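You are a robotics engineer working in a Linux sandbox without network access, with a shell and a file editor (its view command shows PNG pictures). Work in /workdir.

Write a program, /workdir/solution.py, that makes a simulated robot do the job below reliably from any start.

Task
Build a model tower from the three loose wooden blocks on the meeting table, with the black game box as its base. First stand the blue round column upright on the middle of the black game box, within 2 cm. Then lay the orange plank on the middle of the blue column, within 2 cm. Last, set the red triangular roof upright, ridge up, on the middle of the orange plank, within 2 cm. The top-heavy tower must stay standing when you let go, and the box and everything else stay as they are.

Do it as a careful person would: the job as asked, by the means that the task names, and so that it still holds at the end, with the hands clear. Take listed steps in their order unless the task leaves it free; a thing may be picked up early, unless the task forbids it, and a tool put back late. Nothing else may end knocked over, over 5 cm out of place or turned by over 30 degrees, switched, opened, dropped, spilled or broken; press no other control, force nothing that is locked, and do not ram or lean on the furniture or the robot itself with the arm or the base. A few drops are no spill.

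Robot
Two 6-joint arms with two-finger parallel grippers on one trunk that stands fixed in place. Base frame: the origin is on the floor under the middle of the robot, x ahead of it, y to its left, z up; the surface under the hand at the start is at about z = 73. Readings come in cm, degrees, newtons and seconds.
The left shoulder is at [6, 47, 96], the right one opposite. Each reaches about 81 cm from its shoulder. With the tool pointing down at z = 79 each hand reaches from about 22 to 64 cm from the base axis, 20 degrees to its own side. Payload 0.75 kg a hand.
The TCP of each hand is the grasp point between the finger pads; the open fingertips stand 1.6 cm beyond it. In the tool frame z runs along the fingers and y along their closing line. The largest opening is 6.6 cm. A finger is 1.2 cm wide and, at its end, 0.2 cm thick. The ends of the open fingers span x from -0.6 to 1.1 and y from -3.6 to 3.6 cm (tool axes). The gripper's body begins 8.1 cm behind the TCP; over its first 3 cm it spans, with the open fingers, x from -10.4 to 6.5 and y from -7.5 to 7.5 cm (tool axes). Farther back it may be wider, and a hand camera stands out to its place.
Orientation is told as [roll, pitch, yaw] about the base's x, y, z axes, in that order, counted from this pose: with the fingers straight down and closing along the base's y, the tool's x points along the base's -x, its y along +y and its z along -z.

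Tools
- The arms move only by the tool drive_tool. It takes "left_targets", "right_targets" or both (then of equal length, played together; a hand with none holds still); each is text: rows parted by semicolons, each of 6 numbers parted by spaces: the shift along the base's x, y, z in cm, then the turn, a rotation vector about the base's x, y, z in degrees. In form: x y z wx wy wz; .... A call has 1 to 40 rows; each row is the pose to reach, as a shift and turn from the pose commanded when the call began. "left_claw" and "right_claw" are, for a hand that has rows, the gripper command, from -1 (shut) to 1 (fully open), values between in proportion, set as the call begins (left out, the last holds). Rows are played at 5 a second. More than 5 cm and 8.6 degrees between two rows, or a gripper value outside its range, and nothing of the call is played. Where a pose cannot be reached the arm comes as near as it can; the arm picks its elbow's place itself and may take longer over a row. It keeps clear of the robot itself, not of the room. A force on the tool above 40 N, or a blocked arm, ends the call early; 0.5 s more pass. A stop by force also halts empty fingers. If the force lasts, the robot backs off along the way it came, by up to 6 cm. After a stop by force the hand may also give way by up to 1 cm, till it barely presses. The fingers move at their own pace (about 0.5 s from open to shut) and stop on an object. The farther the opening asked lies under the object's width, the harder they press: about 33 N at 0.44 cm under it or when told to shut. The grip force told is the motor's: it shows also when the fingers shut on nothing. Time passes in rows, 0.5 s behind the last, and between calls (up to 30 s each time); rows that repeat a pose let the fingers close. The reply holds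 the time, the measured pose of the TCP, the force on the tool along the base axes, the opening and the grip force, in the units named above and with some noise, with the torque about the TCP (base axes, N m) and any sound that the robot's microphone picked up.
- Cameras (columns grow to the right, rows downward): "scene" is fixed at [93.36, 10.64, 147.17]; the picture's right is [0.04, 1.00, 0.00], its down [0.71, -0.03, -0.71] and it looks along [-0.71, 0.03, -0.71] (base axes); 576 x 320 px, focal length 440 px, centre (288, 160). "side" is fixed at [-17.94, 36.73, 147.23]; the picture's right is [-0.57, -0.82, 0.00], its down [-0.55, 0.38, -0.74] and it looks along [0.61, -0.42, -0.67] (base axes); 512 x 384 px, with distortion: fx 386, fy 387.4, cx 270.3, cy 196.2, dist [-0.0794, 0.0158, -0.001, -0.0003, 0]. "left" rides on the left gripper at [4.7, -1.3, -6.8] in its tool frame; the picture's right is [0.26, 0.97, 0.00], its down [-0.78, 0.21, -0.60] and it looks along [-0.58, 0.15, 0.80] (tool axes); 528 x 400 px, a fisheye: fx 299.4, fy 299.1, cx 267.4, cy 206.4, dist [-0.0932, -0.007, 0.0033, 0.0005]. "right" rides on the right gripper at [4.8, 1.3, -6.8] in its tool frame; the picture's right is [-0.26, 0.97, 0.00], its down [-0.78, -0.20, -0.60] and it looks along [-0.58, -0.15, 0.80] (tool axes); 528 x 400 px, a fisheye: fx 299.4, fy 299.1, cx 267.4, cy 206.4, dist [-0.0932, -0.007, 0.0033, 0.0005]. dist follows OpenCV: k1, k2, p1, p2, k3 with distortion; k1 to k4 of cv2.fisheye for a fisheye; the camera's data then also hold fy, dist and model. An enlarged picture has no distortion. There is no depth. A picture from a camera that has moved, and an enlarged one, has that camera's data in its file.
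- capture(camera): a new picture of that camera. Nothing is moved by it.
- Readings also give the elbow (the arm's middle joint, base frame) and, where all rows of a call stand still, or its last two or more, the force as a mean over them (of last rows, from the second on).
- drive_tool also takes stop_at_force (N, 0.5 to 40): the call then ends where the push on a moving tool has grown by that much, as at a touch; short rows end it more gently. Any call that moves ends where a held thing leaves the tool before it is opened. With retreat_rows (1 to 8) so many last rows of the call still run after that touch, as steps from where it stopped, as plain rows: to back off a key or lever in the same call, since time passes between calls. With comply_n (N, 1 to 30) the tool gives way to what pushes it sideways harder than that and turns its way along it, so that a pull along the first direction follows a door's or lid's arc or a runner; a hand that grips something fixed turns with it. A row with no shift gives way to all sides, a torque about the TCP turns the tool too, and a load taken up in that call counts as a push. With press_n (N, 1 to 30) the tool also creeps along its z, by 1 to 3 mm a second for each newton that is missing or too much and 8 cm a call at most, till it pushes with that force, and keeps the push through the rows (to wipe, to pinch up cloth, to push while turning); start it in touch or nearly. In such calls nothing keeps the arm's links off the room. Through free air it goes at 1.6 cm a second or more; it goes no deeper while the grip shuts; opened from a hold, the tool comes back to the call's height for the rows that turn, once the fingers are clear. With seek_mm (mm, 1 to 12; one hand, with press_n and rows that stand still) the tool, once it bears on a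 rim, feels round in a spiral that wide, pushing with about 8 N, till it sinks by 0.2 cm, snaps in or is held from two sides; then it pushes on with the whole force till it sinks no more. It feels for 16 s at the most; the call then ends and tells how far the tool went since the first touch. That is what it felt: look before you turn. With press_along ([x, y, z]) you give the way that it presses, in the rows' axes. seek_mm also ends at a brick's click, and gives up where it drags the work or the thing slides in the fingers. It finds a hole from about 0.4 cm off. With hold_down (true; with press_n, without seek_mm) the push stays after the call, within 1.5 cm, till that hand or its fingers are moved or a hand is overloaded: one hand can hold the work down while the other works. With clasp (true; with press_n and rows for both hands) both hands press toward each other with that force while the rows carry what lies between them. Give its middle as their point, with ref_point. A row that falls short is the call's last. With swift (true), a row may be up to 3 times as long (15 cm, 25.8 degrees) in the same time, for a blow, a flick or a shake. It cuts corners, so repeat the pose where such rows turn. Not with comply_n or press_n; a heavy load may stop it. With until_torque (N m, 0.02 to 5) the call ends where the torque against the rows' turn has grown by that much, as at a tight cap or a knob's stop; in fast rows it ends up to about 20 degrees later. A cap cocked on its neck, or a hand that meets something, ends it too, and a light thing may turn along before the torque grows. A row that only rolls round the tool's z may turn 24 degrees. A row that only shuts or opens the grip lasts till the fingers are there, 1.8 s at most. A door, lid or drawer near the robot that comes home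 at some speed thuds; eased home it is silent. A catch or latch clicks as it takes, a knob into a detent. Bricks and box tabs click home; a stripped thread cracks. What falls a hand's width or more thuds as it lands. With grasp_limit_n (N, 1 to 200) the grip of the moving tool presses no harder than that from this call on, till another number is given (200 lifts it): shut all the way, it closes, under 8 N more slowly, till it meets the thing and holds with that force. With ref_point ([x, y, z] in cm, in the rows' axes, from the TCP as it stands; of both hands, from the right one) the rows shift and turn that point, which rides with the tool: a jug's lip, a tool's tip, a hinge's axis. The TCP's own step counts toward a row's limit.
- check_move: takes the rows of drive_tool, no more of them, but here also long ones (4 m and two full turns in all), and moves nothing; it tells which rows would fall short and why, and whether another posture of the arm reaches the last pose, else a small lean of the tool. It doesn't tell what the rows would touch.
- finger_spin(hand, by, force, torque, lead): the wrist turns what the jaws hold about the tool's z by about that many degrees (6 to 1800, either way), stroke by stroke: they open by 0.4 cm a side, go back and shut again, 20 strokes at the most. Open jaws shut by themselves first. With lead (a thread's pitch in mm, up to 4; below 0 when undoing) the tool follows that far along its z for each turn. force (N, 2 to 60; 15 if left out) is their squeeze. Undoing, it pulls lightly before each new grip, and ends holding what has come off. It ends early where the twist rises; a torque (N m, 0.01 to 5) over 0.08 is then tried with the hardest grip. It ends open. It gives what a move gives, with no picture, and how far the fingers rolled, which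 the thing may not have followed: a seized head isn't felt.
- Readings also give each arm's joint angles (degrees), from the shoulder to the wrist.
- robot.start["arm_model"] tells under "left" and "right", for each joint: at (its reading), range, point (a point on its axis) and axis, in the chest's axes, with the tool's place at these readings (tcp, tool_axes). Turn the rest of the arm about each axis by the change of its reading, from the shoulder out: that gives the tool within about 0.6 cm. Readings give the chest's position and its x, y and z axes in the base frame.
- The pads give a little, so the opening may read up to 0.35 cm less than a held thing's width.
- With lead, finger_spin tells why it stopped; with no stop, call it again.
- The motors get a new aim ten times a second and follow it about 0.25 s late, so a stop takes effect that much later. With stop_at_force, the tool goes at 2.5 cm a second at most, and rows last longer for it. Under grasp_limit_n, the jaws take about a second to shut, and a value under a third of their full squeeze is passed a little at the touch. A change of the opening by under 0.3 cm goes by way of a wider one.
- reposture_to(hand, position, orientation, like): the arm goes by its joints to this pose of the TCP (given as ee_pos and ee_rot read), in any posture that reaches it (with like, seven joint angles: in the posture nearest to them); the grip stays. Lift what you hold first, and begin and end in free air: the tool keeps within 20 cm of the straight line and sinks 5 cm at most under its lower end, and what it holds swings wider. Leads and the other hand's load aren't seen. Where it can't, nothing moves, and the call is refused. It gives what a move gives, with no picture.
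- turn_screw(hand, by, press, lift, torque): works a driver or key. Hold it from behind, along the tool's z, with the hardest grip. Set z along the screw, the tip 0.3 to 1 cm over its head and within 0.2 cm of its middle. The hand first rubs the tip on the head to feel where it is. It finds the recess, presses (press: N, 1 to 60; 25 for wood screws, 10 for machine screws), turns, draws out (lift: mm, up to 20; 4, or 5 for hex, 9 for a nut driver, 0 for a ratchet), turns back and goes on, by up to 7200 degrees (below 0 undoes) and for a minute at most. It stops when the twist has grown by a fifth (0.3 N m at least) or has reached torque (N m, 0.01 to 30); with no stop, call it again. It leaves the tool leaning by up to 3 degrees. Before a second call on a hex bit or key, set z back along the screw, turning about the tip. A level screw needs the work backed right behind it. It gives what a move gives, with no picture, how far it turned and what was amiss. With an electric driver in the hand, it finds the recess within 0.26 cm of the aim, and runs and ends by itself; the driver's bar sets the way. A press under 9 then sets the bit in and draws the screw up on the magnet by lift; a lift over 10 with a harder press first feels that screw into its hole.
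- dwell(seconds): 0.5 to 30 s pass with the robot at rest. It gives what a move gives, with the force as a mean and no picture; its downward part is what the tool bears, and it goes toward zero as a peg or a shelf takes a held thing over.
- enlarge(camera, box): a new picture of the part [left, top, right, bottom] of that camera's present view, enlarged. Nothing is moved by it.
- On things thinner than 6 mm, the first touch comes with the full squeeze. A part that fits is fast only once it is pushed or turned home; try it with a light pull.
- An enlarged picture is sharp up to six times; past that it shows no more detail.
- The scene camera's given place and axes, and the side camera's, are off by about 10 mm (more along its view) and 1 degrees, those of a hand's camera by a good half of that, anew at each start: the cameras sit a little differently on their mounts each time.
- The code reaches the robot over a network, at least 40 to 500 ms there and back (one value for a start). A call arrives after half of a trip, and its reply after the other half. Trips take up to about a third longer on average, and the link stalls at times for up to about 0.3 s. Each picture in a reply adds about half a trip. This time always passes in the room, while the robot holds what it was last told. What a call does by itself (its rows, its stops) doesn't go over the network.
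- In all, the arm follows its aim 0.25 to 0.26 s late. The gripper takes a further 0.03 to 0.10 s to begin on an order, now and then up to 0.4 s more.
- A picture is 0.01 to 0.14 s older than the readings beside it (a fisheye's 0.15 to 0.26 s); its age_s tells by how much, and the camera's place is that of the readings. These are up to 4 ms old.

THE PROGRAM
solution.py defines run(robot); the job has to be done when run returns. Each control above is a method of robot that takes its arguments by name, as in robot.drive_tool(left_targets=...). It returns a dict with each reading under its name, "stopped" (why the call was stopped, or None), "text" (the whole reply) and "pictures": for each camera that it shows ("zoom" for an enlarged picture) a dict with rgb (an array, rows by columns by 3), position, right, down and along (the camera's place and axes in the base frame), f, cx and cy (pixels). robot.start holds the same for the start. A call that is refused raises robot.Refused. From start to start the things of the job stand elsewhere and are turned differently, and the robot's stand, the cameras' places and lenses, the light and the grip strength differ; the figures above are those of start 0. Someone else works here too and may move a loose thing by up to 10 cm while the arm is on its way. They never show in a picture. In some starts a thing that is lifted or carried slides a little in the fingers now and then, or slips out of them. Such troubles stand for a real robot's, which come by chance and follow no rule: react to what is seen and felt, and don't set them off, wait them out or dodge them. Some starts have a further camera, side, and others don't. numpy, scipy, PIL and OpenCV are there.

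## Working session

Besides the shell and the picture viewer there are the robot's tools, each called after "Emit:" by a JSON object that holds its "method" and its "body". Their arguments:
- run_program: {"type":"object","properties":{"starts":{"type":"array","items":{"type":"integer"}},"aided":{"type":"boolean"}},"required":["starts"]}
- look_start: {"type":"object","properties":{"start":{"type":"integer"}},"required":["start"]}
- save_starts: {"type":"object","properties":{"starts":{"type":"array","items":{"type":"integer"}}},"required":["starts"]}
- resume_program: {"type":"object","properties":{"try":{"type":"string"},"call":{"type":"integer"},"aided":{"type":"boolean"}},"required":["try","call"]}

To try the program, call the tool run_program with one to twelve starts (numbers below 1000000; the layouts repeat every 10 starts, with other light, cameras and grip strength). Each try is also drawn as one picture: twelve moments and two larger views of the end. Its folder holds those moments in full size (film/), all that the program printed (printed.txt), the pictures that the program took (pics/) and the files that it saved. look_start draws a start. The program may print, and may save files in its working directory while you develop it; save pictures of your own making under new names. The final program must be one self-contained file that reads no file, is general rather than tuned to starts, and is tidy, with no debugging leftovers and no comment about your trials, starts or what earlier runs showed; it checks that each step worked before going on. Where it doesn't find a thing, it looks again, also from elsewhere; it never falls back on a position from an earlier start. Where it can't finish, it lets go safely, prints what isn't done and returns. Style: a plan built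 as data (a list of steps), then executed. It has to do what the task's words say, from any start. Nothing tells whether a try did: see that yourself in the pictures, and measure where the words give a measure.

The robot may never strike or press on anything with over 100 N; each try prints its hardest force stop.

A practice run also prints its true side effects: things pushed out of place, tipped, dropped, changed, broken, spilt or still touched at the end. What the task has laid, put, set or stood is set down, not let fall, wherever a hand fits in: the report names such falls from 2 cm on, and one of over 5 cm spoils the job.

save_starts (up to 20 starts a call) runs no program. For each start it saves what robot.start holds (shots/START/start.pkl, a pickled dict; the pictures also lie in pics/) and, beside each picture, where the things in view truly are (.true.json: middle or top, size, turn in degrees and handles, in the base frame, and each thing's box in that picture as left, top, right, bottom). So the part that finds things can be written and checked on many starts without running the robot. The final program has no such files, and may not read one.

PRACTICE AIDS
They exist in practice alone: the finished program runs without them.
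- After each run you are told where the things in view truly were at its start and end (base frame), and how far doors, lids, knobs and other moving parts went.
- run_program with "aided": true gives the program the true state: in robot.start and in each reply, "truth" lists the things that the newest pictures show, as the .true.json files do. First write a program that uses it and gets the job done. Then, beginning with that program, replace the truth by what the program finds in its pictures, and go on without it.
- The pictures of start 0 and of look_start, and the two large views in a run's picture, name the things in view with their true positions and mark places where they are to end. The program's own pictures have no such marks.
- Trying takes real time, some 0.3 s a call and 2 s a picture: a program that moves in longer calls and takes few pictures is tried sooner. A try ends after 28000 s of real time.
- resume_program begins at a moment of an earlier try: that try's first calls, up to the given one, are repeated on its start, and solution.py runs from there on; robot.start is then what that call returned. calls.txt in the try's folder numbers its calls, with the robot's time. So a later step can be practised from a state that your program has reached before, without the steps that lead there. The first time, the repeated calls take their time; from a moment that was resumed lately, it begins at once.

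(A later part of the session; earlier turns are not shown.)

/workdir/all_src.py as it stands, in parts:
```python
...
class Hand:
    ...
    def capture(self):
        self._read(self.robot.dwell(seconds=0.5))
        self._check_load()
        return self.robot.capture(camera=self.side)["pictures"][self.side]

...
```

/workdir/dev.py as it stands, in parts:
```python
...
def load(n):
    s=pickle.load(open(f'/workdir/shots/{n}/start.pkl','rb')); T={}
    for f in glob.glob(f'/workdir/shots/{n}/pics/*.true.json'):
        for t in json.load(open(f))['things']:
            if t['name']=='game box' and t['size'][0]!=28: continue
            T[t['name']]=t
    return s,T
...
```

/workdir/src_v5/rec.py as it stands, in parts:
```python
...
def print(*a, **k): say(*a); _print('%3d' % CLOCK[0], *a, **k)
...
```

Emit:
{"method": "run_program", "body": {"starts": [100,101,102,103,104,105,106,107,108,109], "aided": false}}

```text
start 100: the program ran to its end; ended at 227 s after 162 calls; force stops 0; side effects: none; picture: runs/015_start100/film.png
truly, at the start (base frame, cm): toy column middle [42.4, 24.5, 75.5], turned 152.0 degrees; game box middle [44.4, 1.1, 75.0], turned 140.0 degrees; toy plank middle [49.8, 18.3, 74.0], turned -135.0 degrees; toy roof middle [26.0, -12.6, 74.7], turned -135.0 degrees; torn carton front flap middle [54.7, 61.5, 96.6], turned to 100.0 degrees (shut 0.0, open 130.0); bag of wetsuits middle [72.7, 52.0, 91.3], turned -118.0 degrees
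truly, at the end (base frame, cm): toy column middle [44.6, 0.9, 79.5], turned 150.0 degrees; game box middle [44.4, 1.1, 75.0], turned 140.0 degrees; toy plank middle [44.9, 0.7, 83.0], turned 149.0 degrees; toy roof middle [44.9, 0.6, 85.7], turned 20.0 degrees; torn carton front flap middle [54.7, 61.5, 96.6], turned to 100.0 degrees (shut 0.0, open 130.0)
truly, parts that move: torn carton front flap turns from 0 (shut) to 130 (open) degrees: 100 at the start, 100 to 100 on the way, 100 at the end

start 101: the program ran to its end; ended at 236 s after 150 calls; force stops 0; side effects: none; picture: runs/015_start101/film.png
truly, at the start (base frame, cm): toy column middle [43.4, 6.8, 75.5], turned -172.0 degrees; game box middle [52.3, -6.1, 75.0], turned -135.0 degrees; toy plank middle [52.6, 17.1, 74.0], turned -135.0 degrees; toy roof middle [25.5, -14.7, 74.7], turned -135.0 degrees
truly, at the end (base frame, cm): toy column middle [52.5, -5.9, 79.5], turned -177.0 degrees; game box middle [52.3, -6.1, 75.0], turned -135.0 degrees; toy plank middle [52.3, -5.6, 83.0], turned 134.0 degrees; toy roof middle [52.2, -5.4, 85.7], turned 74.0 degrees; torn carton front flap middle [54.7, 61.5, 96.6], turned to 100.0 degrees (shut 0.0, open 130.0)
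truly, parts that move: torn carton front flap turns from 0 (shut) to 130 (open) degrees: 100 at the start, 100 to 100 on the way, 100 at the end

start 102: the program ran to its end; ended at 244 s after 163 calls; force stops 0; side effects: none; picture: runs/015_start102/film.png
truly, at the start (base frame, cm): toy column middle [52.5, 4.0, 75.5], turned -135.0 degrees; game box middle [49.5, -12.0, 75.0], turned 132.0 degrees; toy plank middle [55.2, 13.2, 74.0], turned -135.0 degrees; toy roof middle [28.8, -15.8, 74.7], turned -135.0 degrees; game box middle [76.8, -42.4, 75.6], turned -32.0 degrees; game box middle [78.9, -43.8, 80.7], turned -36.0 degrees
truly, at the end (base frame, cm): toy column middle [42.2, -9.7, 79.5], turned -83.0 degrees; game box middle [42.1, -9.8, 75.0], turned 132.0 degrees; toy plank middle [42.1, -9.4, 83.0], turned 125.0 degrees; toy roof middle [42.1, -9.6, 85.7], turned -67.0 degrees; torn carton front flap middle [51.2, 58.0, 96.6], turned to 100.0 degrees (shut 0.0, open 130.0)
truly, parts that move: torn carton front flap turns from 0 (shut) to 130 (open) degrees: 100 at the start, 100 to 100 on the way, 100 at the end
The box has been moved.
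Trouble: the blue column could not be brought onto its place.

start 103: the program ran to its end; ended at 188 s after 154 calls; force stops 0; side effects: none; picture: runs/015_start103/film.png
truly, at the start (base frame, cm): toy column middle [43.9, 34.0, 75.5], turned 121.0 degrees; game box middle [51.3, 0.1, 75.0], turned -31.0 degrees; toy plank middle [59.9, 18.7, 74.0], turned -135.0 degrees; toy roof middle [25.0, -10.3, 74.7], turned -135.0 degrees; torn carton front flap middle [54.8, 61.5, 96.6], turned to 100.0 degrees (shut 0.0, open 130.0); bag of wetsuits middle [72.7, 52.0, 91.3], turned -118.0 degrees; torn carton middle [72.7, 52.0, 83.0], turned -118.0 degrees
truly, at the end (base frame, cm): toy column middle [51.2, 0.3, 79.5], turned 26.0 degrees; game box middle [51.3, 0.1, 75.0], turned -31.0 degrees; toy plank middle [51.2, 0.3, 83.0], turned 139.0 degrees; toy roof middle [51.3, 0.4, 85.7], turned -40.0 degrees; torn carton front flap middle [54.8, 61.5, 96.6], turned to 100.0 degrees (shut 0.0, open 130.0)
truly, parts that move: torn carton front flap turns from 0 (shut) to 130 (open) degrees: 100 at the start, 100 to 100 on the way, 100 at the end

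start 104: the program ran to its end; ended at 188 s after 153 calls; force stops 0; side effects: none; picture: runs/015_start104/film.png
truly, at the start (base frame, cm): toy column middle [46.4, 7.5, 75.5], turned 27.0 degrees; game box middle [42.2, -18.9, 75.0], turned 94.0 degrees; toy plank middle [67.3, -20.8, 74.0], turned 180.0 degrees; toy roof middle [24.4, -19.4, 74.7], turned 180.0 degrees; game box middle [39.9, -66.8, 80.7], turned -81.0 degrees; game box middle [39.3, -64.3, 75.6], turned -77.0 degrees
truly, at the end (base frame, cm): toy column middle [42.4, -18.9, 79.5], turned 93.0 degrees; game box middle [42.2, -18.9, 75.0], turned 94.0 degrees; toy plank middle [42.1, -18.9, 83.0], turned 165.0 degrees; toy roof middle [42.4, -19.0, 85.7], turned -16.0 degrees; game box middle [39.9, -66.8, 80.7], turned -81.0 degrees; game box middle [39.3, -64.3, 75.6], turned -77.0 degrees

start 105: the program ran to its end; ended at 242 s after 152 calls; force stops 0; side effects: none; picture: runs/015_start105/film.png
truly, at the start (base frame, cm): toy column middle [42.2, 23.0, 75.5], turned 50.0 degrees; game box middle [36.2, 6.5, 75.0], turned 127.0 degrees; toy plank middle [55.2, 18.5, 74.0], turned -135.0 degrees; toy roof middle [25.7, -17.3, 74.7], turned -135.0 degrees; torn carton front flap middle [51.2, 58.0, 96.6], turned to 100.0 degrees (shut 0.0, open 130.0); bag of wetsuits middle [69.2, 48.5, 91.3], turned -118.0 degrees; torn carton middle [69.2, 48.5, 83.0], turned -118.0 degrees
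truly, at the end (base frame, cm): toy column middle [36.4, 6.5, 79.5], turned 49.0 degrees; game box middle [36.2, 6.5, 75.0], turned 127.0 degrees; toy plank middle [36.4, 6.4, 83.0], turned 158.0 degrees; toy roof middle [36.4, 6.3, 85.7], turned 27.0 degrees; torn carton front flap middle [51.2, 58.0, 96.6], turned to 100.0 degrees (shut 0.0, open 130.0)
truly, parts that move: torn carton front flap turns from 0 (shut) to 130 (open) degrees: 100 at the start, 100 to 100 on the way, 100 at the end

start 106: the program ran to its end; ended at 839 s after 560 calls; force stops 0; side effects: none; picture: runs/015_start106/film.png
truly, at the start (base frame, cm): toy column middle [50.3, 21.8, 75.5], turned 86.0 degrees; game box middle [51.8, -3.8, 75.0], turned -56.0 degrees; toy plank middle [63.6, 18.2, 74.0], turned -135.0 degrees; toy roof middle [29.0, -17.8, 74.7], turned -135.0 degrees; torn carton front flap middle [61.8, 54.5, 96.6], turned to 100.0 degrees (shut 0.0, open 130.0)
truly, at the end (base frame, cm): toy column middle [51.7, -3.9, 79.5], turned 2.0 degrees; game box middle [51.8, -3.8, 75.0], turned -56.0 degrees; toy plank middle [67.9, 9.4, 74.0], turned -125.0 degrees; toy roof middle [29.0, -17.8, 74.7], turned -135.0 degrees; torn carton front flap middle [61.8, 54.5, 96.6], turned to 100.0 degrees (shut 0.0, open 130.0)
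truly, parts that move: torn carton front flap turns from 0 (shut) to 130 (open) degrees: 100 at the start, 100 to 100 on the way, 100 at the end
Trouble: the orange plank is not where it was seen.
Trouble: the orange plank did not slide along.
Trouble: the orange plank did not slide along.
Trouble: the orange plank is not where it was seen.
Trouble: the orange plank did not slide along.
Trouble: the orange plank did not slide along.
Trouble: the orange plank did not slide along.
Not done: lay the orange plank on the middle of the blue column.
Not done: set the red roof, ridge up, on the middle of the orange plank.

start 107: the program ran to its end; ended at 226 s after 165 calls; force stops 0; side effects: none; picture: runs/015_start107/film.png
truly, at the start (base frame, cm): toy column middle [50.3, 32.6, 75.5], turned 63.0 degrees; game box middle [51.8, 4.6, 75.0], turned 14.0 degrees; toy plank middle [42.6, 33.4, 74.0], turned -135.0 degrees; toy roof middle [21.5, -3.0, 74.7], turned -135.0 degrees; torn carton front flap middle [54.8, 61.5, 96.6], turned to 100.0 degrees (shut 0.0, open 130.0)
truly, at the end (base frame, cm): toy column middle [51.5, 4.5, 79.5], turned 7.0 degrees; game box middle [51.8, 4.6, 75.0], turned 14.0 degrees; toy plank middle [51.5, 4.5, 83.0], turned 134.0 degrees; toy roof middle [51.4, 4.5, 85.7], turned -67.0 degrees; torn carton front flap middle [54.8, 61.5, 96.6], turned to 100.0 degrees (shut 0.0, open 130.0)
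truly, parts that move: torn carton front flap turns from 0 (shut) to 130 (open) degrees: 100 at the start, 100 to 100 on the way, 100 at the end
Trouble: the blue column is not where it was seen.

start 108: the program ran to its end; ended at 232 s after 162 calls; force stops 0; side effects: none; picture: runs/015_start108/film.png
truly, at the start (base frame, cm): toy column middle [45.2, 5.9, 75.5], turned 13.0 degrees; game box middle [45.3, -14.7, 75.0], turned 72.0 degrees; toy plank middle [67.2, -14.5, 74.0], turned 180.0 degrees; toy roof middle [22.4, -20.9, 74.7], turned 180.0 degrees; game box middle [39.9, -56.8, 80.7], turned -81.0 degrees; game box middle [39.3, -54.3, 75.6], turned -77.0 degrees
truly, at the end (base frame, cm): toy column middle [45.2, -14.9, 79.5], turned 60.0 degrees; game box middle [45.3, -14.7, 75.0], turned 72.0 degrees; toy plank middle [45.1, -14.9, 83.0], turned -177.0 degrees; toy roof middle [45.3, -14.9, 85.7], turned 3.0 degrees; game box middle [39.9, -56.8, 80.7], turned -81.0 degrees; game box middle [39.3, -54.3, 75.6], turned -77.0 degrees
Trouble: the blue column is not where it was seen.

start 109: the program ran to its end; ended at 203 s after 149 calls; force stops 0; side effects: none; picture: runs/015_start109/film.png
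truly, at the start (base frame, cm): toy column middle [39.6, 25.6, 75.5], turned 147.0 degrees; game box middle [41.3, -9.2, 75.0], turned -135.0 degrees; toy plank middle [47.7, 14.5, 74.0], turned -135.0 degrees; toy roof middle [29.8, -31.0, 74.7], turned -135.0 degrees; torn carton front flap middle [51.2, 50.9, 96.6], turned to 100.0 degrees (shut 0.0, open 130.0); bag of wetsuits middle [69.2, 41.4, 91.3], turned -118.0 degrees; torn carton middle [69.2, 41.4, 83.0], turned -118.0 degrees
truly, at the end (base frame, cm): toy column middle [41.4, -9.2, 79.5], turned 46.0 degrees; game box middle [41.3, -9.2, 75.0], turned -135.0 degrees; toy plank middle [41.5, -9.3, 83.0], turned 125.0 degrees; toy roof middle [41.6, -9.3, 85.7], turned 124.0 degrees; torn carton front flap middle [51.2, 50.9, 96.6], turned to 100.0 degrees (shut 0.0, open 130.0)
truly, parts that move: torn carton front flap turns from 0 (shut) to 130 (open) degrees: 100 at the start, 100 to 100 on the way, 100 at the end
```

View /workdir/runs/015_start106/film.png

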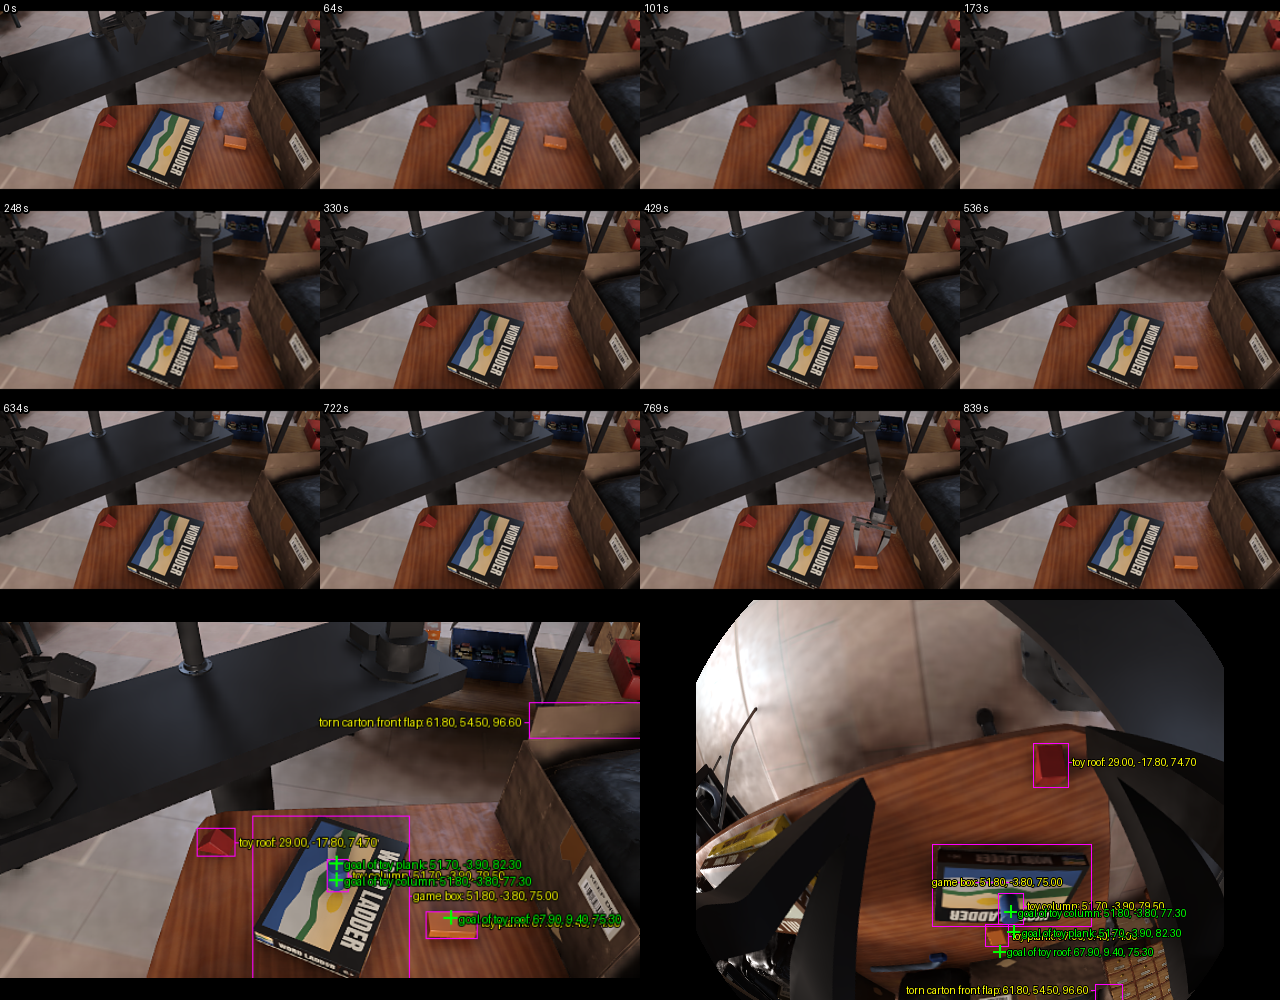

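```bash
cd /workdir && ls runs/015_start106 runs/015_start106/pics | head -30 && ls runs/015_start106/pics | wc -l && cut -c1-260 runs/015_start106/calls.txt | sed -n 1,200p
```

```text
runs/015_start106:
calls.txt
film
film.png
pics
printed.txt
solution.py

runs/015_start106/pics:
000_left.json
000_left.png
000_right.json
000_right.png
000_scene.json
000_scene.png
000_side.json
000_side.png
005_left.json
005_left.png
020_left.json
020_left.png
025_left.json
025_left.png
029_left.json
029_left.png
033_left.json
033_left.png
042_left.json
042_left.png
046_left.json
278
1 30.6 s drive_tool
2 33.9 s drive_tool
3 35.2 s dwell
4 35.5 s capture
5 36.7 s drive_tool
6 37.9 s drive_tool
7 39.1 s drive_tool
8 40.1 s drive_tool
9 41.1 s drive_tool
10 42.1 s drive_tool
11 43.2 s drive_tool
12 44.4 s drive_tool
13 45.4 s drive_tool
14 46.4 s drive_tool
15 47.7 s dwell
16 48.0 s capture
17 49.1 s drive_tool
18 50.3 s drive_tool
19 51.3 s drive_tool
20 52.6 s dwell
21 52.9 s capture
22 55.0 s drive_tool
23 56.3 s dwell
24 56.6 s capture
25 64.3 s drive_tool
26 65.6 s dwell
27 65.9 s capture
28 67.1 s drive_tool
29 68.2 s drive_tool
30 69.2 s drive_tool
31 70.2 s drive_tool
32 71.3 s drive_tool
33 72.4 s drive_tool
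34 73.7 s dwell
35 74.0 s capture
36 75.2 s drive_tool
37 76.6 s dwell
38 76.8 s capture
39 78.1 s drive_tool
40 79.0 s drive_tool
41 80.0 s drive_tool
42 81.0 s drive_tool
43 82.7 s drive_tool
44 84.5 s drive_tool
45 85.8 s dwell
46 86.0 s capture
47 95.3 s drive_tool
48 96.5 s dwell
49 96.8 s capture
50 98.0 s drive_tool
51 99.0 s drive_tool
52 100.2 s drive_tool
53 101.2 s drive_tool
54 102.3 s drive_tool
55 103.3 s drive_tool
56 104.2 s drive_tool
57 105.2 s drive_tool
58 106.2 s drive_tool
59 107.5 s dwell
60 107.8 s capture
61 109.9 s drive_tool
62 114.7 s drive_tool
63 115.0 s capture
64 115.5 s capture
65 116.8 s dwell
66 117.1 s capture
67 118.6 s dwell
68 118.9 s capture
69 138.9 s drive_tool
70 140.2 s dwell
71 140.5 s capture
72 141.8 s drive_tool
73 142.9 s drive_tool
74 143.9 s drive_tool
75 145.1 s drive_tool
76 146.1 s drive_tool
77 147.2 s drive_tool
78 148.2 s drive_tool
79 149.2 s drive_tool
80 150.1 s drive_tool
81 151.1 s drive_tool
82 152.1 s drive_tool
83 153.1 s drive_tool
84 154.0 s drive_tool
85 155.3 s dwell
86 155.6 s capture
87 156.7 s drive_tool
88 157.7 s drive_tool
89 158.6 s drive_tool
90 159.7 s drive_tool
91 160.6 s drive_tool
92 161.6 s drive_tool
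93 162.6 s drive_tool
94 163.9 s dwell
95 164.2 s capture
96 165.4 s drive_tool
97 166.4 s drive_tool
98 167.3 s drive_tool
99 168.3 s drive_tool
100 169.3 s drive_tool
101 170.3 s drive_tool
102 171.5 s dwell
103 171.8 s capture
104 173.0 s drive_tool
105 174.0 s drive_tool
106 175.0 s drive_tool
107 175.9 s drive_tool
108 177.1 s drive_tool
109 179.3 s drive_tool
110 180.7 s drive_tool
111 182.2 s drive_tool
112 184.2 s drive_tool
113 190.0 s drive_tool
114 190.3 s capture
115 190.7 s capture
116 192.1 s dwell
117 192.4 s capture
118 194.0 s dwell
119 194.2 s capture
120 211.4 s capture
121 211.8 s capture
122 213.3 s dwell
123 213.5 s capture
124 214.9 s dwell
125 215.2 s capture
126 223.4 s drive_tool
127 224.7 s dwell
128 225.0 s capture
129 226.3 s drive_tool
130 227.3 s drive_tool
131 228.2 s drive_tool
132 229.2 s drive_tool
133 230.2 s drive_tool
134 231.2 s drive_tool
135 232.4 s drive_tool
136 233.5 s drive_tool
137 234.5 s drive_tool
138 235.5 s drive_tool
139 236.4 s drive_tool
140 237.4 s drive_tool
141 238.4 s drive_tool
142 239.7 s dwell
143 239.9 s capture
144 241.1 s drive_tool
145 242.1 s drive_tool
146 243.0 s drive_tool
147 244.0 s drive_tool
148 244.9 s drive_tool
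149 245.9 s drive_tool
150 247.0 s drive_tool
151 248.3 s dwell
152 248.5 s capture
153 249.7 s drive_tool
154 250.7 s drive_tool
155 251.7 s drive_tool
156 252.7 s drive_tool
157 253.6 s drive_tool
158 254.6 s drive_tool
159 255.9 s dwell
160 256.2 s capture
161 257.3 s drive_tool
162 258.3 s drive_tool
163 259.3 s drive_tool
164 260.3 s drive_tool
165 261.3 s drive_tool
166 262.3 s drive_tool
167 264.4 s drive_tool
168 265.8 s drive_tool
169 267.4 s drive_tool
170 269.3 s drive_tool
171 275.1 s drive_tool
172 275.4 s capture
173 275.8 s capture
174 277.1 s dwell
175 277.5 s capture
176 278.9 s dwell
177 279.1 s capture
178 294.2 s capture
179 294.8 s capture
180 296.2 s dwell
181 296.4 s capture
182 297.8 s dwell
183 298.1 s capture
184 305.5 s drive_tool
185 306.8 s dwell
186 307.0 s capture
187 307.5 s capture
188 307.9 s capture
189 310.3 s drive_tool
190 311.3 s drive_tool
191 312.5 s drive_tool
192 313.4 s drive_tool
193 314.4 s drive_tool
194 315.4 s drive_tool
195 316.3 s drive_tool
196 317.6 s dwell
197 317.9 s capture
198 320.0 s drive_tool
199 322.6 s drive_tool
200 323.9 s dwell
```

```bash
cd /workdir && cat src/rec.py src/force_slide.py && cp solution.py /tmp/final_v5.py && cat > solution.py <<'EOF'
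import numpy as np
def run(robot):
    s=robot.start
    print({k:v for k,v in s.items() if k.startswith('left') or k=='clock'})
    shares = np.clip(np.arange(-14, 26) / 24, 0, 1)
    rows=np.outer(shares, np.r_[-8.6,5,0, 0, 0, 0])
    t="; ".join(" ".join(f"{value:.3f}" for value in row) for row in rows)
    print(robot.check_move(left_targets="0 0 -1 0 0 0; 0 0 -2 0 0 0; 0 0 -3 0 0 0; 0 0 -4 0 0 0")['text'])
    r=robot.drive_tool(left_targets=t,press_n=5,press_along=[0,0,-1])
    print(r['text'])
    robot.capture(camera='left'); robot.capture(camera='scene')
EOF
ls runs/015_start106/pics | grep png | sed -n 5,40p | tr '\n' ' '
```

```text
# ================================================================ development recorder
import pickle, time, traceback, sys
np.set_printoptions(precision=2, suppress=True, linewidth=200)
LOG = []; TRUTH = {}; CLOCK = [0]; LAST = {}
NAMES = {'toy column': COLUMN, 'toy plank': PLANK, 'toy roof': ROOF, 'game box': BOX}
class Rec:
    def __init__(s, r): s._r = r; s.start = r.start; s.Refused = r.Refused
    def __getattr__(s, k):
        f = getattr(s._r, k)
        def g(**a):
            rep = f(**a); CLOCK[0] += 1
            LOG.append(('call', k, a, rep if k == 'capture' else {n: v for n, v in rep.items() if n != 'pictures'}))
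            if 'truth' in rep and k == 'capture':
                TRUTH.clear(); TRUTH.update({NAMES[t['name']]: t for t in rep['truth'] if t['name'] in NAMES and (t['name'] != 'game box' or t['size'][0] == 28)})
            if k != 'capture' and rep.get('pictures'): LAST['pics'] = LAST.get('pics', 0) + 1
            if k == 'drive_tool' and (rep.get('sound') or 'heard' in rep['text']): say('   sound', rep.get('sound'), [l for l in rep['text'].split('\n') if 'heard' in l])
            return rep
        return g
DBG = []
def say(*a): DBG.append(' '.join(map(str, ('%3d' % CLOCK[0], *a))))
_print = print
def print(*a, **k): say(*a); _print('%3d' % CLOCK[0], *a, **k)
def _desc(h, t):
    st, an, _ = posture(h.shoulder, t); yaw = bearing(t[:3, 1]) - 90; lean = np.degrees(np.arcsin(t[:3, 2] @ rot([0, 0, yaw])[:, 0]))
    return f'{apply(t, PINCH).round(1)} yaw {wrap(yaw):.0f} lean {lean:.0f} d {st:.1f} q {np.round(an)}'
def _cmp(sc, block, frame):
    if block not in TRUTH: return ''
    t = TRUTH[block]; c = apply(frame, (block.low + block.high) / 2)
    if BOX in TRUTH:
        b = TRUTH[BOX]; c = apply(pose([*b['centre'][:2], 77], rot([0, 0, b['yaw']])) @ inverse(sc.poses[BOX]), c)
    return f"err{'' if BOX in TRUTH else '(abs)'} {c - t['centre']} tilt {tilt_of(frame[:3, 2]):.1f}/{t['tilt']}"
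def wrapm(cls, name, after):
    f = getattr(cls, name)
    def g(self, *a, **k):
        r = f(self, *a, **k); after(self, r, *a, **k); return r
    setattr(cls, name, g)
_fit = fit
def fit(view, shape, *a, **k):
    r = _fit(view, shape, *a, **k); LAST.setdefault(type(shape).__name__, []).append((r.found, r.sought)); return r
_sight = sight
def sight(*a):
    r = _sight(*a); LAST.setdefault('sight', []).append(r); return r
_look = Scene.look
def look(sc, hand):
    for k in ('Lid', 'Centred', 'sight', 'Block'): LAST[k] = []
    st = dict(side=hand.side, errors=(hand.errors.values, hand.errors.covariance), mount=hand.mount, load=hand.load and hand.load.name, hold=hand.hold, poses={b.name: p for b, p in sc.poses.items()})
    try: r = _look(sc, hand)
    finally:
        st.update(reading=hand.reading, opening=hand.opening, after=hand.pose, doubt=hand.doubt, hold2=hand.hold); LOG.append(('look', st))
    e = hand.errors.step(hand.reading); roll = e[3:] @ hand.reading[:3, 2]
    say(f'   look {hand.side[0]} lid', ' '.join('%d/%d' % x for x in LAST['Lid'][:3]) + '.' * len(LAST['Lid'][3:]), f'roll {roll:.1f} off {e[:3].round(1)} {(e[3:] - roll * hand.reading[:3, 2]).round(1)} sd {np.trace(hand.doubt[:2, :2]) ** .5:.2f}',
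        f'load {[round(float(a / max(b, 1)), 2) for a, b in LAST["Centred"][:2]]} max {max(a / max(b, 1) for a, b in LAST["Centred"]):.2f} of {len(LAST["Centred"])} w {hand.opening:.2f} mid {apply(hand.hold, hand.load.middle)} ' + _cmp(sc, hand.load, hand.pose @ hand.hold) if hand.load else '')
    return r
Scene.look = look
def _insp(sc, r, hand, block):
    s = max(LAST['sight'], key=lambda s: s.credit); LOG.append(('inspect', block.name, s.pose, s.view.carrier, s.credit))
    say(f'     inspect {block.name} {r} credit {s.credit:.2f} shown {s.shown:.2f} pinch {apply(inverse(s.pose) @ hand.pose, PINCH)}', _cmp(sc, block, s.pose))
wrapm(Scene, 'inspect', _insp)
wrapm(Scene, 'survey', lambda sc, r, *a: (LOG.append(('survey', {b.name: p for b, p in sc.poses.items()}, sc.cameras, [(h.pose, h.mount, h.opening) for h in sc.hands])), say('survey', {b.name[-6:]: (p[:3, 3].round(1).tolist(), round(bearing(p[:3, 0])), round(tilt_of(p[:3, 2]))) for b, p in sc.poses.items() if b is not PLATE}, 'cpu', round(time.process_time()))))
wrapm(Planner, 'next_leg', lambda pl, leg, *a: say(f'LEG {leg.deed} {leg.block.name} {leg.hand.side} cost {leg.cost:.1f} along {abs(apply(leg.grip, PINCH)[0]):.0f} skew {0 if leg.block.round else wrap(bearing(leg.grip[:3, 1]) - 90, 180):.0f}', _desc(leg.hand, pl.poses[leg.block] @ leg.grip), '' if leg.spot is None else f'RELAY {leg.spot[:2, 3]}'))
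wrapm(Hand, 'wipe', lambda h, r, s: say('   wiped', s, apply(h.pose, PINCH), LOG[-2][3][h.side + '_ee_pos'], LOG[-2][3][h.side + '_ft_force']))
wrapm(Planner, 'best_place', lambda pl, f, hand, *a: say('  place', None if f is None else _desc(hand, f @ inverse(hand.hold))))
wrapm(Planner, 'vantage', lambda pl, f, hand, base, tool: say('  vantage', (f - tool)[:3, 3]))
wrapm(Planner, 'route', lambda pl, p, hand, goal: (LOG.append(('route', hand.side, p)), say(f'  route {hand.side[0]} worst {pl.cost(hand, p[3:-2]).max():.1f} top {apply(p, PINCH)[:, 2].max():.0f}')))
wrapm(Hand, 'ease', lambda h, r, goal, *a, **k: say('     eased, miss', step_between(h.pose, goal).round(2)))
wrapm(Hand, 'shut', lambda h, r: say('   shut', h.opening))
_td = Hand.touch_down
def td(h, gap, *a):
    p = h.pose; r = _td(h, gap, *a); say(f'   touch_down {r} gap {gap:.2f} moved', step_between(p, h.pose)); return r
Hand.touch_down = td
wrapm(Builder, 'put', lambda b, r, *a: say('  PUT', [round(float(b.scene.offset(s.block, s.base)), 2) for s in PLAN]))
_run = run
def run(robot):
    LOG.append(('start', robot.start))
    try: _run(Rec(robot))
    except Exception: traceback.print_exc(file=sys.stdout)
    finally:
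        say('cpu', round(time.process_time()), 'extra pics', LAST.get('pics'))
        pickle.dump(LOG, open('log.pkl', 'wb')); open('dbg.txt', 'w').write('\n'.join(DBG) + '\n')

# ================================================================ practice: slide the plank first, then stop
def force(robot):
    b = Builder(robot, PLAN)
    for _ in range(3):
        try:
            if b.look_due: b.look_round()
            leg = min(b.planner._slides(PLANK), key=lambda l: l.cost); say('SLIDE', leg.cost, leg.spot[:2, 3], _desc(leg.hand, b.poses[PLANK] @ leg.grip))
            if leg and b.reach(leg): b.slide(leg)
        except Trouble as t:
            say('trouble', t); b.look_due = True
    b.finish()
_run = force
005_left.png 020_left.png 025_left.png 029_left.png 033_left.png 042_left.png 046_left.png 055_left.png 060_left.png 073_left.png 077_scene.png 078_side.png 080_left.png 082_right.png 086_left.png 103_left.png 113_left.png 121_left.png 134_scene.png 135_side.png 137_left.png 139_right.png 140_scene.png 141_side.png 143_left.png 145_right.png 149_left.png 165_left.png 175_left.png 183_left.png 196_scene.png 197_side.png 199_left.png 201_right.png 202_scene.png 203_side.png 
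```

Emit:
{"method": "resume_program", "body": {"try": "015_start106", "call": 109, "aided": true}}

```text
start 106: the program ran to its end; ended at 182 s after 4 calls; force stops 0; side effects: none; picture: runs/016_start106/film.png
truly, at the start (base frame, cm): toy column middle [50.3, 21.8, 75.5], turned 86.0 degrees; game box middle [51.8, -3.8, 75.0], turned -56.0 degrees; toy plank middle [63.6, 18.2, 74.0], turned -135.0 degrees; toy roof middle [29.0, -17.8, 74.7], turned -135.0 degrees; torn carton front flap middle [61.8, 54.5, 96.6], turned to 100.0 degrees (shut 0.0, open 130.0)
truly, at the end (base frame, cm): toy column middle [51.7, -3.9, 79.5], turned 2.0 degrees; game box middle [51.8, -3.8, 75.0], turned -56.0 degrees; toy plank middle [67.9, 9.4, 74.0], turned -125.0 degrees; toy roof middle [29.0, -17.8, 74.7], turned -135.0 degrees; snorkel middle [101.7, 2.6, 74.2], turned 152.0 degrees; torn carton middle [79.8, 44.9, 83.0], turned -118.0 degrees; bag of wetsuits middle [79.8, 44.9, 91.3], turned -118.0 degrees; swim fin middle [91.9, 31.8, 108.4], turned -52.0 degrees
truly, parts that move: torn carton front flap turns from 0 (shut) to 130 (open) degrees: 100 at the start, 100 to 100 on the way, 100 at the end
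{'clock': 179.3, 'left_ee_pos': [68.38, 11.07, 79.08], 'left_ee_rot': [0.7, -51.5, -1.4], 'left_ft_force': [-2.0, 1.2, 4.2], 'left_mean force': [-4.27, 3.33, 4.78], 'left_wrist_torque': [-0.02, 0.04, 0.01], 'left_grip_width': 0.0, 'left_gripper_force': 22.2, 'left_joint angles': [37.4, 70.4, 0.0, 37.0, -48.9, 38.5, 66.4], 'left_elbow': [29.99, 28.61, 100.49], "left joints allow a turn about the tool's z of": [240.0, -100.0]}
left hand would fall short: row 1, 2, 3, 4 (row 1: joint 2 at its end (1 is at the shoulder); short by 0.6 cm and 0.0 degrees; no clear posture reaches the last pose from here; it does with the tool turned by [-18.0, 0.0, -24.0] degrees about the base axes)
clock: 180.9
left_ee_pos: [68.34, 11.14, 78.81]
left_ee_rot: [0.5, -51.6, -1.0]
left_ft_force: [3.4, -2.9, 4.5]
left_wrist_torque: [0.2, 0.23, 0.39]
left_grip_width: 0.0
left_gripper_force: 22.0
left_joint angles: [37.4, 70.4, 0.0, 37.6, -49.8, 38.2, 67.6]
left_elbow: [29.99, 28.61, 100.49]
left hand out of reach, approached as far as the arm can: row 3 (row 3: joint 2 at its end (1 is at the shoulder); short by 0.0 cm and 0.0 degrees)
right_ee_pos: [25.03, -38.29, 104.72]
right_ee_rot: [1.9, 3.3, 54.2]
right_ft_force: [-0.4, -0.8, -0.4]
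right_wrist_torque: [-0.02, 0.02, 0.01]
right_grip_width: 6.6
right_gripper_force: 0.1
right_joint angles: [24.6, -25.9, 0.0, 117.7, 0.0, 92.0, -29.6]
right_elbow: [-1.0, -50.2, 125.59]
left joints allow a turn about the tool's z of: [20.0, -100.0]
chest position: [-0.02, -0.0, 95.98]
chest axes: [[1.0, 0.0, 0.0], [0.0, 1.0, 0.0], [0.0, 0.0, 1.0]]
```

```bash
cd /workdir && cp /tmp/final_v5.py solution.py && python - <<'EOF'
import pickle, pprint
s=pickle.load(open('shots/6/start.pkl','rb'))
pprint.pprint(s['arm_model'],width=200,compact=True)
print({k:v for k,v in s.items() if k not in('arm_model','pictures','text')})
EOF
cat t_joint.py | head -50
```

```text
{'left': {'at': [17.38, 11.81, 0.0, 81.65, 0.06, 87.1, 17.27],
          'axis': [[0.0, 0.0, -1.0], [0.2988, 0.9543, 0.0], [0.0, 0.0, 0.0], [0.2988, 0.9543, 0.0], [-0.9526, 0.2982, 0.0603], [0.2987, 0.9543, -0.0011], [0.0096, -0.0019, 1.0]],
          'point': [[6.0, 47.0, -4.81], [6.0, 47.0, 0.0], [6.0, 47.0, 0.0], [17.42, 43.42, 28.15], [36.47, 37.46, 26.94], [46.0, 34.48, 26.34], [45.9, 34.5, 15.86]],
          'range': [[-175.0, 175.0], [-104.0, 70.0], [0.0, 0.0], [2.0, 178.0], [-175.0, 175.0], [-105.0, 126.0], [-175.0, 175.0]],
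          'slides': [False, False, False, False, False, False, False],
          'tcp': [45.81, 34.52, 6.36],
          'tool_axes': [[-1.0, 0.0012, 0.0088], [0.0012, 1.0, 0.0019], [-0.0088, 0.0019, -1.0]]},
 'right': {'at': [55.07, 31.7, 0.0, 61.41, 0.03, 87.81, 54.92],
           'axis': [[0.0, 0.0, 1.0], [-0.8198, 0.5726, 0.0], [0.0, 0.0, 0.0], [-0.8198, 0.5726, 0.0], [0.5718, 0.8186, -0.0543], [-0.8198, 0.5726, 0.0005], [-0.0096, -0.0129, -0.9999]],
           'point': [[6.0, -47.0, -4.8], [6.0, -47.0, 0.0], [6.0, -47.0, 0.0], [17.93, -29.92, 22.39], [29.36, -13.55, 21.31], [35.08, -5.36, 20.77], [34.98, -5.5, 10.29]],
           'range': [[-175.0, 175.0], [-104.0, 70.0], [0.0, 0.0], [2.0, 178.0], [-175.0, 175.0], [-105.0, 126.0], [-175.0, 175.0]],
           'slides': [False, False, False, False, False, False, False],
           'tcp': [34.9, -5.62, 0.79],
           'tool_axes': [[-1.0, -0.0016, 0.0089], [-0.0017, 0.9999, -0.0129], [-0.0088, -0.0129, -0.9999]]}}
{'stopped': None, 'clock': 0.0, 'left_ee_pos': [45.8, 34.52, 102.37], 'left_ee_rot': [0.1, 0.5, -0.1], 'left_ft_force': [-0.6, -0.1, -0.4], 'left_wrist_torque': [0.05, -0.02, -0.01], 'left_grip_width': 6.6, 'left_gripper_force': 0.0, 'left_joint angles': [17.4, 11.8, 0.0, 81.6, 0.1, 87.1, 17.3], 'left_elbow': [17.39, 43.4, 124.09], 'right_ee_pos': [34.9, -5.63, 96.78], 'right_ee_rot': [-0.7, 0.5, 0.1], 'right_ft_force': [-0.2, -0.4, 0.4], 'right_wrist_torque': [0.07, -0.01, 0.0], 'right_grip_width': 6.6, 'right_gripper_force': 0.0, 'right_joint angles': [55.1, 31.7, 0.0, 61.4, 0.0, 87.8, 54.9], 'right_elbow': [17.91, -29.88, 118.39], 'chest position': [-0.0, -0.01, 96.0], 'chest axes': [[1.0, 0.0, 0.0], [0.0, 1.0, 0.0], [0.0, 0.0, 1.0]]}
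from dev import *
def ik(T,h):
    S=np.array([6,47 if h=='left' else -47,96.]); z=T[:3,2]; W=T[:3,3]-20*z-S; d=norm(W); az=bearing(W)
    el=np.degrees(np.arcsin(W[2]/d)); a=np.degrees(np.arccos((30.6**2+d*d-900)/(2*30.6*d))); b=np.degrees(np.arccos((900+d*d-30.6**2)/(60*d)))
    up=90-el-a; fo=90-el+b
    f=rot([0,0,az])@rot([0,fo,0])@UP; y=rot([0,0,az])@[0,1,0]; ax=unit(np.cross(f,z))
    q5=np.degrees(np.arctan2(np.cross(y,ax)@f,y@ax)); q6=np.degrees(np.arccos(f@z)); q7=np.degrees(np.arctan2(np.cross(ax,T[:3,1])@z,ax@T[:3,1]))
    return np.array([az,up-11.31,fo-up+11.31,q5,q6,q7])
if __name__=='__main__':
  for r in('003_start5',):
    log=pickle.load(open(f'runs/{r}/log.pkl','rb')); prev={}
    for e in log:
        if e[0]!='move': continue
        _,h,cmd,rep,_=e
        qc=ik(cmd,h); qr=ik(rpose(rep,h),h)
        if h in prev: print(h[0],'dcmd',(qc-prev[h][0]).round(1),'dread',(qr-prev[h][1]).round(1),'cmd-read',(qc-qr).round(1), (cmd[:3,3]-rpose(rep,h)[:3,3]).round(1))
        else: print(qr,rep[h+'_joint angles'])
        prev[h]=qc,qr
```

```bash
cd /workdir && cat t_plan.py; echo ------; cat t_mc.py; echo ------; cat t_map.py; echo -----; cat t_room.py | head -30; sed -n 40,70p dev.py
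```

```text
from dev import *
rooms={**pickle.load(open('rooms0.pkl','rb')),**pickle.load(open('rooms20.pkl','rb'))}
def desc(h,t):
    st,an,_=posture(h.shoulder,t); yaw=bearing(t[:3,1])-90; lean=np.degrees(np.arcsin(t[:3,2]@rot([0,0,yaw])[:,0]))
    return f'yaw {wrap(yaw):.0f} lean {lean:.0f} d {st:.1f} q {np.round(an)}'
def setup(n):
    s,T=load(n); R=Room(); R.free,R.taken,R.wood,R.danger,P=rooms[n]; P={NB[k]:v for k,v in P.items()}
    hands=[Hand(FakeRobot(s),h) for h in('left','right')]
    for h in hands: h.reading=hand_pose([25,38*h.sign,101],-55*h.sign,0)
    return Planner(hands,P,R),P
def build(pl,P,b,base,quiet=False):
    out=[]
    for i in range(4):
        t=time.time()
        try:
            if b.on_side(P[b]):
                leg=pl.nudge(b); out.append(f'nudge {leg.cost:.1f}'); P[b]=b.resting(0,[*P[b][:2,3],73],bearing(P[b][:3,0])); continue
            leg=pl.next_leg(b,base)
            h=leg.hand; tool=P[b]@leg.grip; t1=time.time()-t
            skew=wrap(bearing(leg.grip[:3,1])-90,180) if not b.round else 0
            r=pl.route(h,tool@STAND_OFF); h.reading=tool; h.load=b; h.hold=inverse(leg.grip); del P[b]
            f=pl.best_place(h,*pl.places(b,base)) if leg.spot is None else pl.best_place(h,b.alike(leg.spot))
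            put=f@leg.grip
            r2=pl.route(h,moved(put,HOVER*UP))
        except Trouble as e:
            out.append('TROUBLE '+str(e)[:20]); P[b]=pl.places(b,base)[0][0]
            for h in pl.hands: h.load=None
            if not quiet: print(out)
            break
        out.append(f'{h.side[0]} {leg.cost:.1f}'+('' if leg.spot is None else f' relay tilt {tilt_of(leg.spot[:3,2]):.0f}')+f' t{t1:.0f}')
        if not quiet: print(f'  {b.name[-6:]} {h.side[0]} cost {leg.cost:.1f} skew {skew:.0f} along {abs(apply(leg.grip,PINCH)[0]):.0f} take: {desc(h,tool)} | put: {desc(h,put)}',
              '' if leg.spot is None else f'RELAY {leg.spot[:2,3]}', f'rel {wrap(bearing(f[:3,0])-bearing(P[base][:3,0]),180):.0f}' if b is ROOF else '',
              f'| z {apply(r2,PINCH)[:,2].max():.0f} t {t1:.1f} {time.time()-t:.1f}',flush=True)
        P[b]=b.settled(f,apply(f,b.corners)[:,2].min()); h.load=None; h.reading=put@STAND_OFF
        if leg.spot is None: break
    return out
if __name__=='__main__':
  for n in map(int,sys.argv[1:]):
    pl,P=setup(n); print('start',n)
    for b,base in((COLUMN,BOX),(PLANK,COLUMN),(ROOF,PLANK)): build(pl,P,b,base)
------
from t_plan import *
steps=((COLUMN,BOX),(PLANK,COLUMN),(ROOF,PLANK))
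def cases(n,i,N=40):
    b,base=steps[i]; rng=np.random.default_rng(n*3+i)
    pl,P=setup(n)
    for b2,base2 in steps[:i]: P[b2]=pl.places(b2,base2)[0][0]
    f0=P[b]
    for k in range(N):
        r,a=rng.uniform(5,10),rng.uniform(0,6.283); f=moved(f0,[r*np.cos(a),r*np.sin(a),0,0,0,rng.uniform(-12,12)])
        pts=apply(f,b.cores)
        if any(o.gap(g,pts).min()<0.7 for o,g in P.items() if o is not b): continue
        c=np.round((f[:2,3]-Room.LOW[:2])/Room.CELL).astype(int)
        if not pl.room.wood[tuple(c)] and norm(f[:2,3]-f0[:2,3])>6: continue
        P[b]=f; yield pl,P,b,base,f
if __name__=='__main__':
  for n in map(int,sys.argv[1:]):
    for i in (1,2):
        bad=[]; cs=[]
        for pl,P,b,base,f in cases(n,i):
            grips,gc=pl.grips(b); c=(pl._costs(b,b.alike(f),grips,False)+gc).min(); cs.append(c)
            if c>=9:
                h=min(pl.hands,key=lambda h:norm(f[:3,3]-h.shoulder)); d=(f[:3,3]-h.shoulder)[:2]
                t=time.time(); leg=pl.next_leg(b,base); t1=time.time()-t; s=pl.slide(b)
                bad.append(f'   ({f[0,3]:.0f},{f[1,3]:.0f}) d{norm(d):.0f} a{wrap(bearing(f[:3,0])-bearing(d),180):.0f} g{BOX.gap(P[BOX],apply(f,b.cores)).min():.0f} take {c:.0f} leg {leg and round(leg.cost,1)} t{t1:.0f}'+(f' slide {s.cost:.1f} {(s.spot-f)[:2,3]} along {abs(apply(s.grip,PINCH)[0]):.0f} {desc(s.hand,f@s.grip)}' if s else ''))
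        print(n,steps[i][0].name[-6:],f'{sum(c>=100 for c in cs)}/{len(cs)}',*bad,sep='\n' if bad else ' ',flush=True)
------
from t_plan import *
steps=((COLUMN,BOX),(PLANK,COLUMN),(ROOF,PLANK))
for n in map(int,sys.argv[1:]):
    for i,(b,base) in enumerate(steps):
        pl,P=setup(n)
        for b2,base2 in steps[:i]: P[b2]=pl.places(b2,base2)[0][0]
        f0=P[b]; grips,gc=pl.grips(b); rows=[]
        for dx in range(9,-10,-3):
            row=''
            for dy in range(9,-10,-3):
                f=moved(f0,[dx,dy,0]); P[b]=f
                ij=np.round((f[:2,3]-Room.LOW[:2])/Room.CELL).astype(int)
                if np.hypot(dx,dy)>10.9: row+='    '
                elif any(o.gap(g,apply(f,b.corners)).min()<1 for o,g in P.items() if o is not b): row+='   #'
                else:
                    c=(pl._costs(b,b.alike(f),grips,False)+gc).min(); row+=('   X' if c>=100 else '%4.0f'%c)
                    if not pl.room.wood[tuple(ij)]: row=row[:-4]+'?'+row[-3:]
            rows.append('%3.0f'%(f0[0,3]+dx)+row)
        if i==0: out=rows
        else: out=[a+' |'+r for a,r in zip(out,rows)]
    print(n); print('\n'.join(out),flush=True)
-----
from dev import *
import time
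def survey(n):
    s,T=load(n); views=[];lids=[]
    for c in s['pictures']:
        v=start_view(s,c); sl=(.5,.5,.5,2,2,4) if c in('left','right') else (.7,.7,.7,.6,.6,.6)
        v.screens={PLATE:np.eye(4)}
        g=find_lid(v,sl); views.append(v); lids.append(g)
    ok=[g for g in lids if g]
    lid=moved(ok[0].pose,np.mean([step_between(ok[0].pose,g.pose) for g in ok],0))
    for v,g in zip(views,lids):
        if g: v.carrier=lid@inverse(g.pose)@v.carrier
        v.screens={PLATE:np.eye(4),BOX:lid}
    poses={PLATE:np.eye(4),BOX:lid}
    msg=f'{n} lid {step_between(true_lid(T),lid)[[0,1,5]]}' if 'game box' in T else ''
    for k,b in BL.items():
        f=find_block(views,b,lid,None,[])
        if f is not None: poses[b]=f
        msg+=f' | {k[4:]} '+('NONE' if f is None else '?' if k not in T else f'{step_between(true_block(T[k]),f)[:2]}')
    R=Room()
    for v in views: v.screens=poses; R.add(v)
    return msg,R,poses,T
if __name__=='__main__':
  ims=[]; out={}
  for n in map(int,sys.argv[1:]):
    t=time.time(); msg,R,poses,T=survey(n); print(msg,round(time.time()-t),flush=True)
    out[n]=(R.free,R.taken,R.wood,R.danger,{b.name:p for b,p in poses.items()})
    h=(~np.logical_or.accumulate(R.free,axis=2)).sum(2)*1.5
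    im=np.dstack([np.clip(h*10,0,255)*np.where(R.taken,1,.5),R.wood*90+np.clip(h*10,0,255)*np.where(R.taken,0,.5),np.clip(h*10,0,255)*np.where(R.taken,0,.5)]).astype(np.uint8)
    im=cv2.resize(im,None,fx=6,fy=6,interpolation=cv2.INTER_NEAREST)
def draw(view,shapes,label='',k=2,gamma=.7):
    im=cv2.resize(255*(np.clip(view.rgb,0,255)/255)**gamma,None,fx=k,fy=k).astype(np.uint8)
    cs,_=cv2.findContours(np.uint8(view.fingers),cv2.RETR_LIST,cv2.CHAIN_APPROX_SIMPLE)
    cv2.drawContours(im,[c*k for c in cs],-1,(0,255,255),1)
    for shape,frame in shapes:
        e=shape.edges(view,frame,4); tol=np.maximum(1.5,.09*view.scale(e.points))
        for p,o,w,t in zip(view.pixels(e.points),e.offsets,e.weights,tol):
            cv2.circle(im,tuple(np.int32((p+.5)*k)),2,(0,255,0) if abs(o)<t and w>.15 else (255,255,0) if w>.15 else (255,0,255),-1)
    cv2.putText(im,label,(5,30),0,1,(255,255,0),2)
    return im

def surveys_of(run):
    """for each survey: call, views as they were after it, poses, truth"""
    out=[]; n=0; pics={}; tr={}
    for e in log_of(run):
        if e[0]=='start': pics.update(e[1]['pictures'])
        if e[0]=='call':
            n+=1
            if e[1]=='capture':
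                pics.update(e[3]['pictures']); tr.update({t['name']:t for t in e[3].get('truth',[])})
        elif e[0]=='survey':
            P={NB[k]:p for k,p in e[1].items()}; views={k:View(pics[k],c[0]) for k,c in e[2].items()}
            for side,(p,m,o) in zip(('left','right'),e[3]):
                views[side]=View(pics[side],p,mount=m); Fingers(o).cover(views[side])
            for v in views.values(): v.screens=P
            out.append(dict(call=n,views=views,poses=P,truth=dict(tr)))
    return out
```

```bash
cd /workdir && python - <<'EOF'
import cv2, numpy as np, glob
fs=sorted(glob.glob('runs/015_start106/pics/*_left.png'))
print([f[-12:-9] for f in fs])
sel=[f for f in fs if 100<=int(f[-12:-9])<=330][:20]
ims=[]
for f in sel:
    a=cv2.imread(f); a=cv2.resize(a,(396,300)); cv2.putText(a,f[-12:-9],(5,20),0,.7,(0,255,255),2); ims.append(a)
while len(ims)%5: ims.append(ims[0]*0)
cv2.imwrite('view/a.png',np.vstack([np.hstack(ims[i:i+5]) for i in range(0,len(ims),5)]))
EOF
```

```text
['000', '005', '020', '025', '029', '033', '042', '046', '055', '060', '073', '080', '086', '103', '113', '121', '137', '143', '149', '165', '175', '183', '199', '205', '210', '221', '226', '231', '237', '242', '245', '254', '258', '261', '272', '281', '288', '301', '307', '312', '322', '328', '331', '334', '348', '357', '364', '379', '384', '394', '400', '403', '417', '427', '435', '450', '455', '465', '471', '474', '484', '490', '495', '509', '515', '520', '530', '536', '541', '545', '548', '561', '570', '578', '592']
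```

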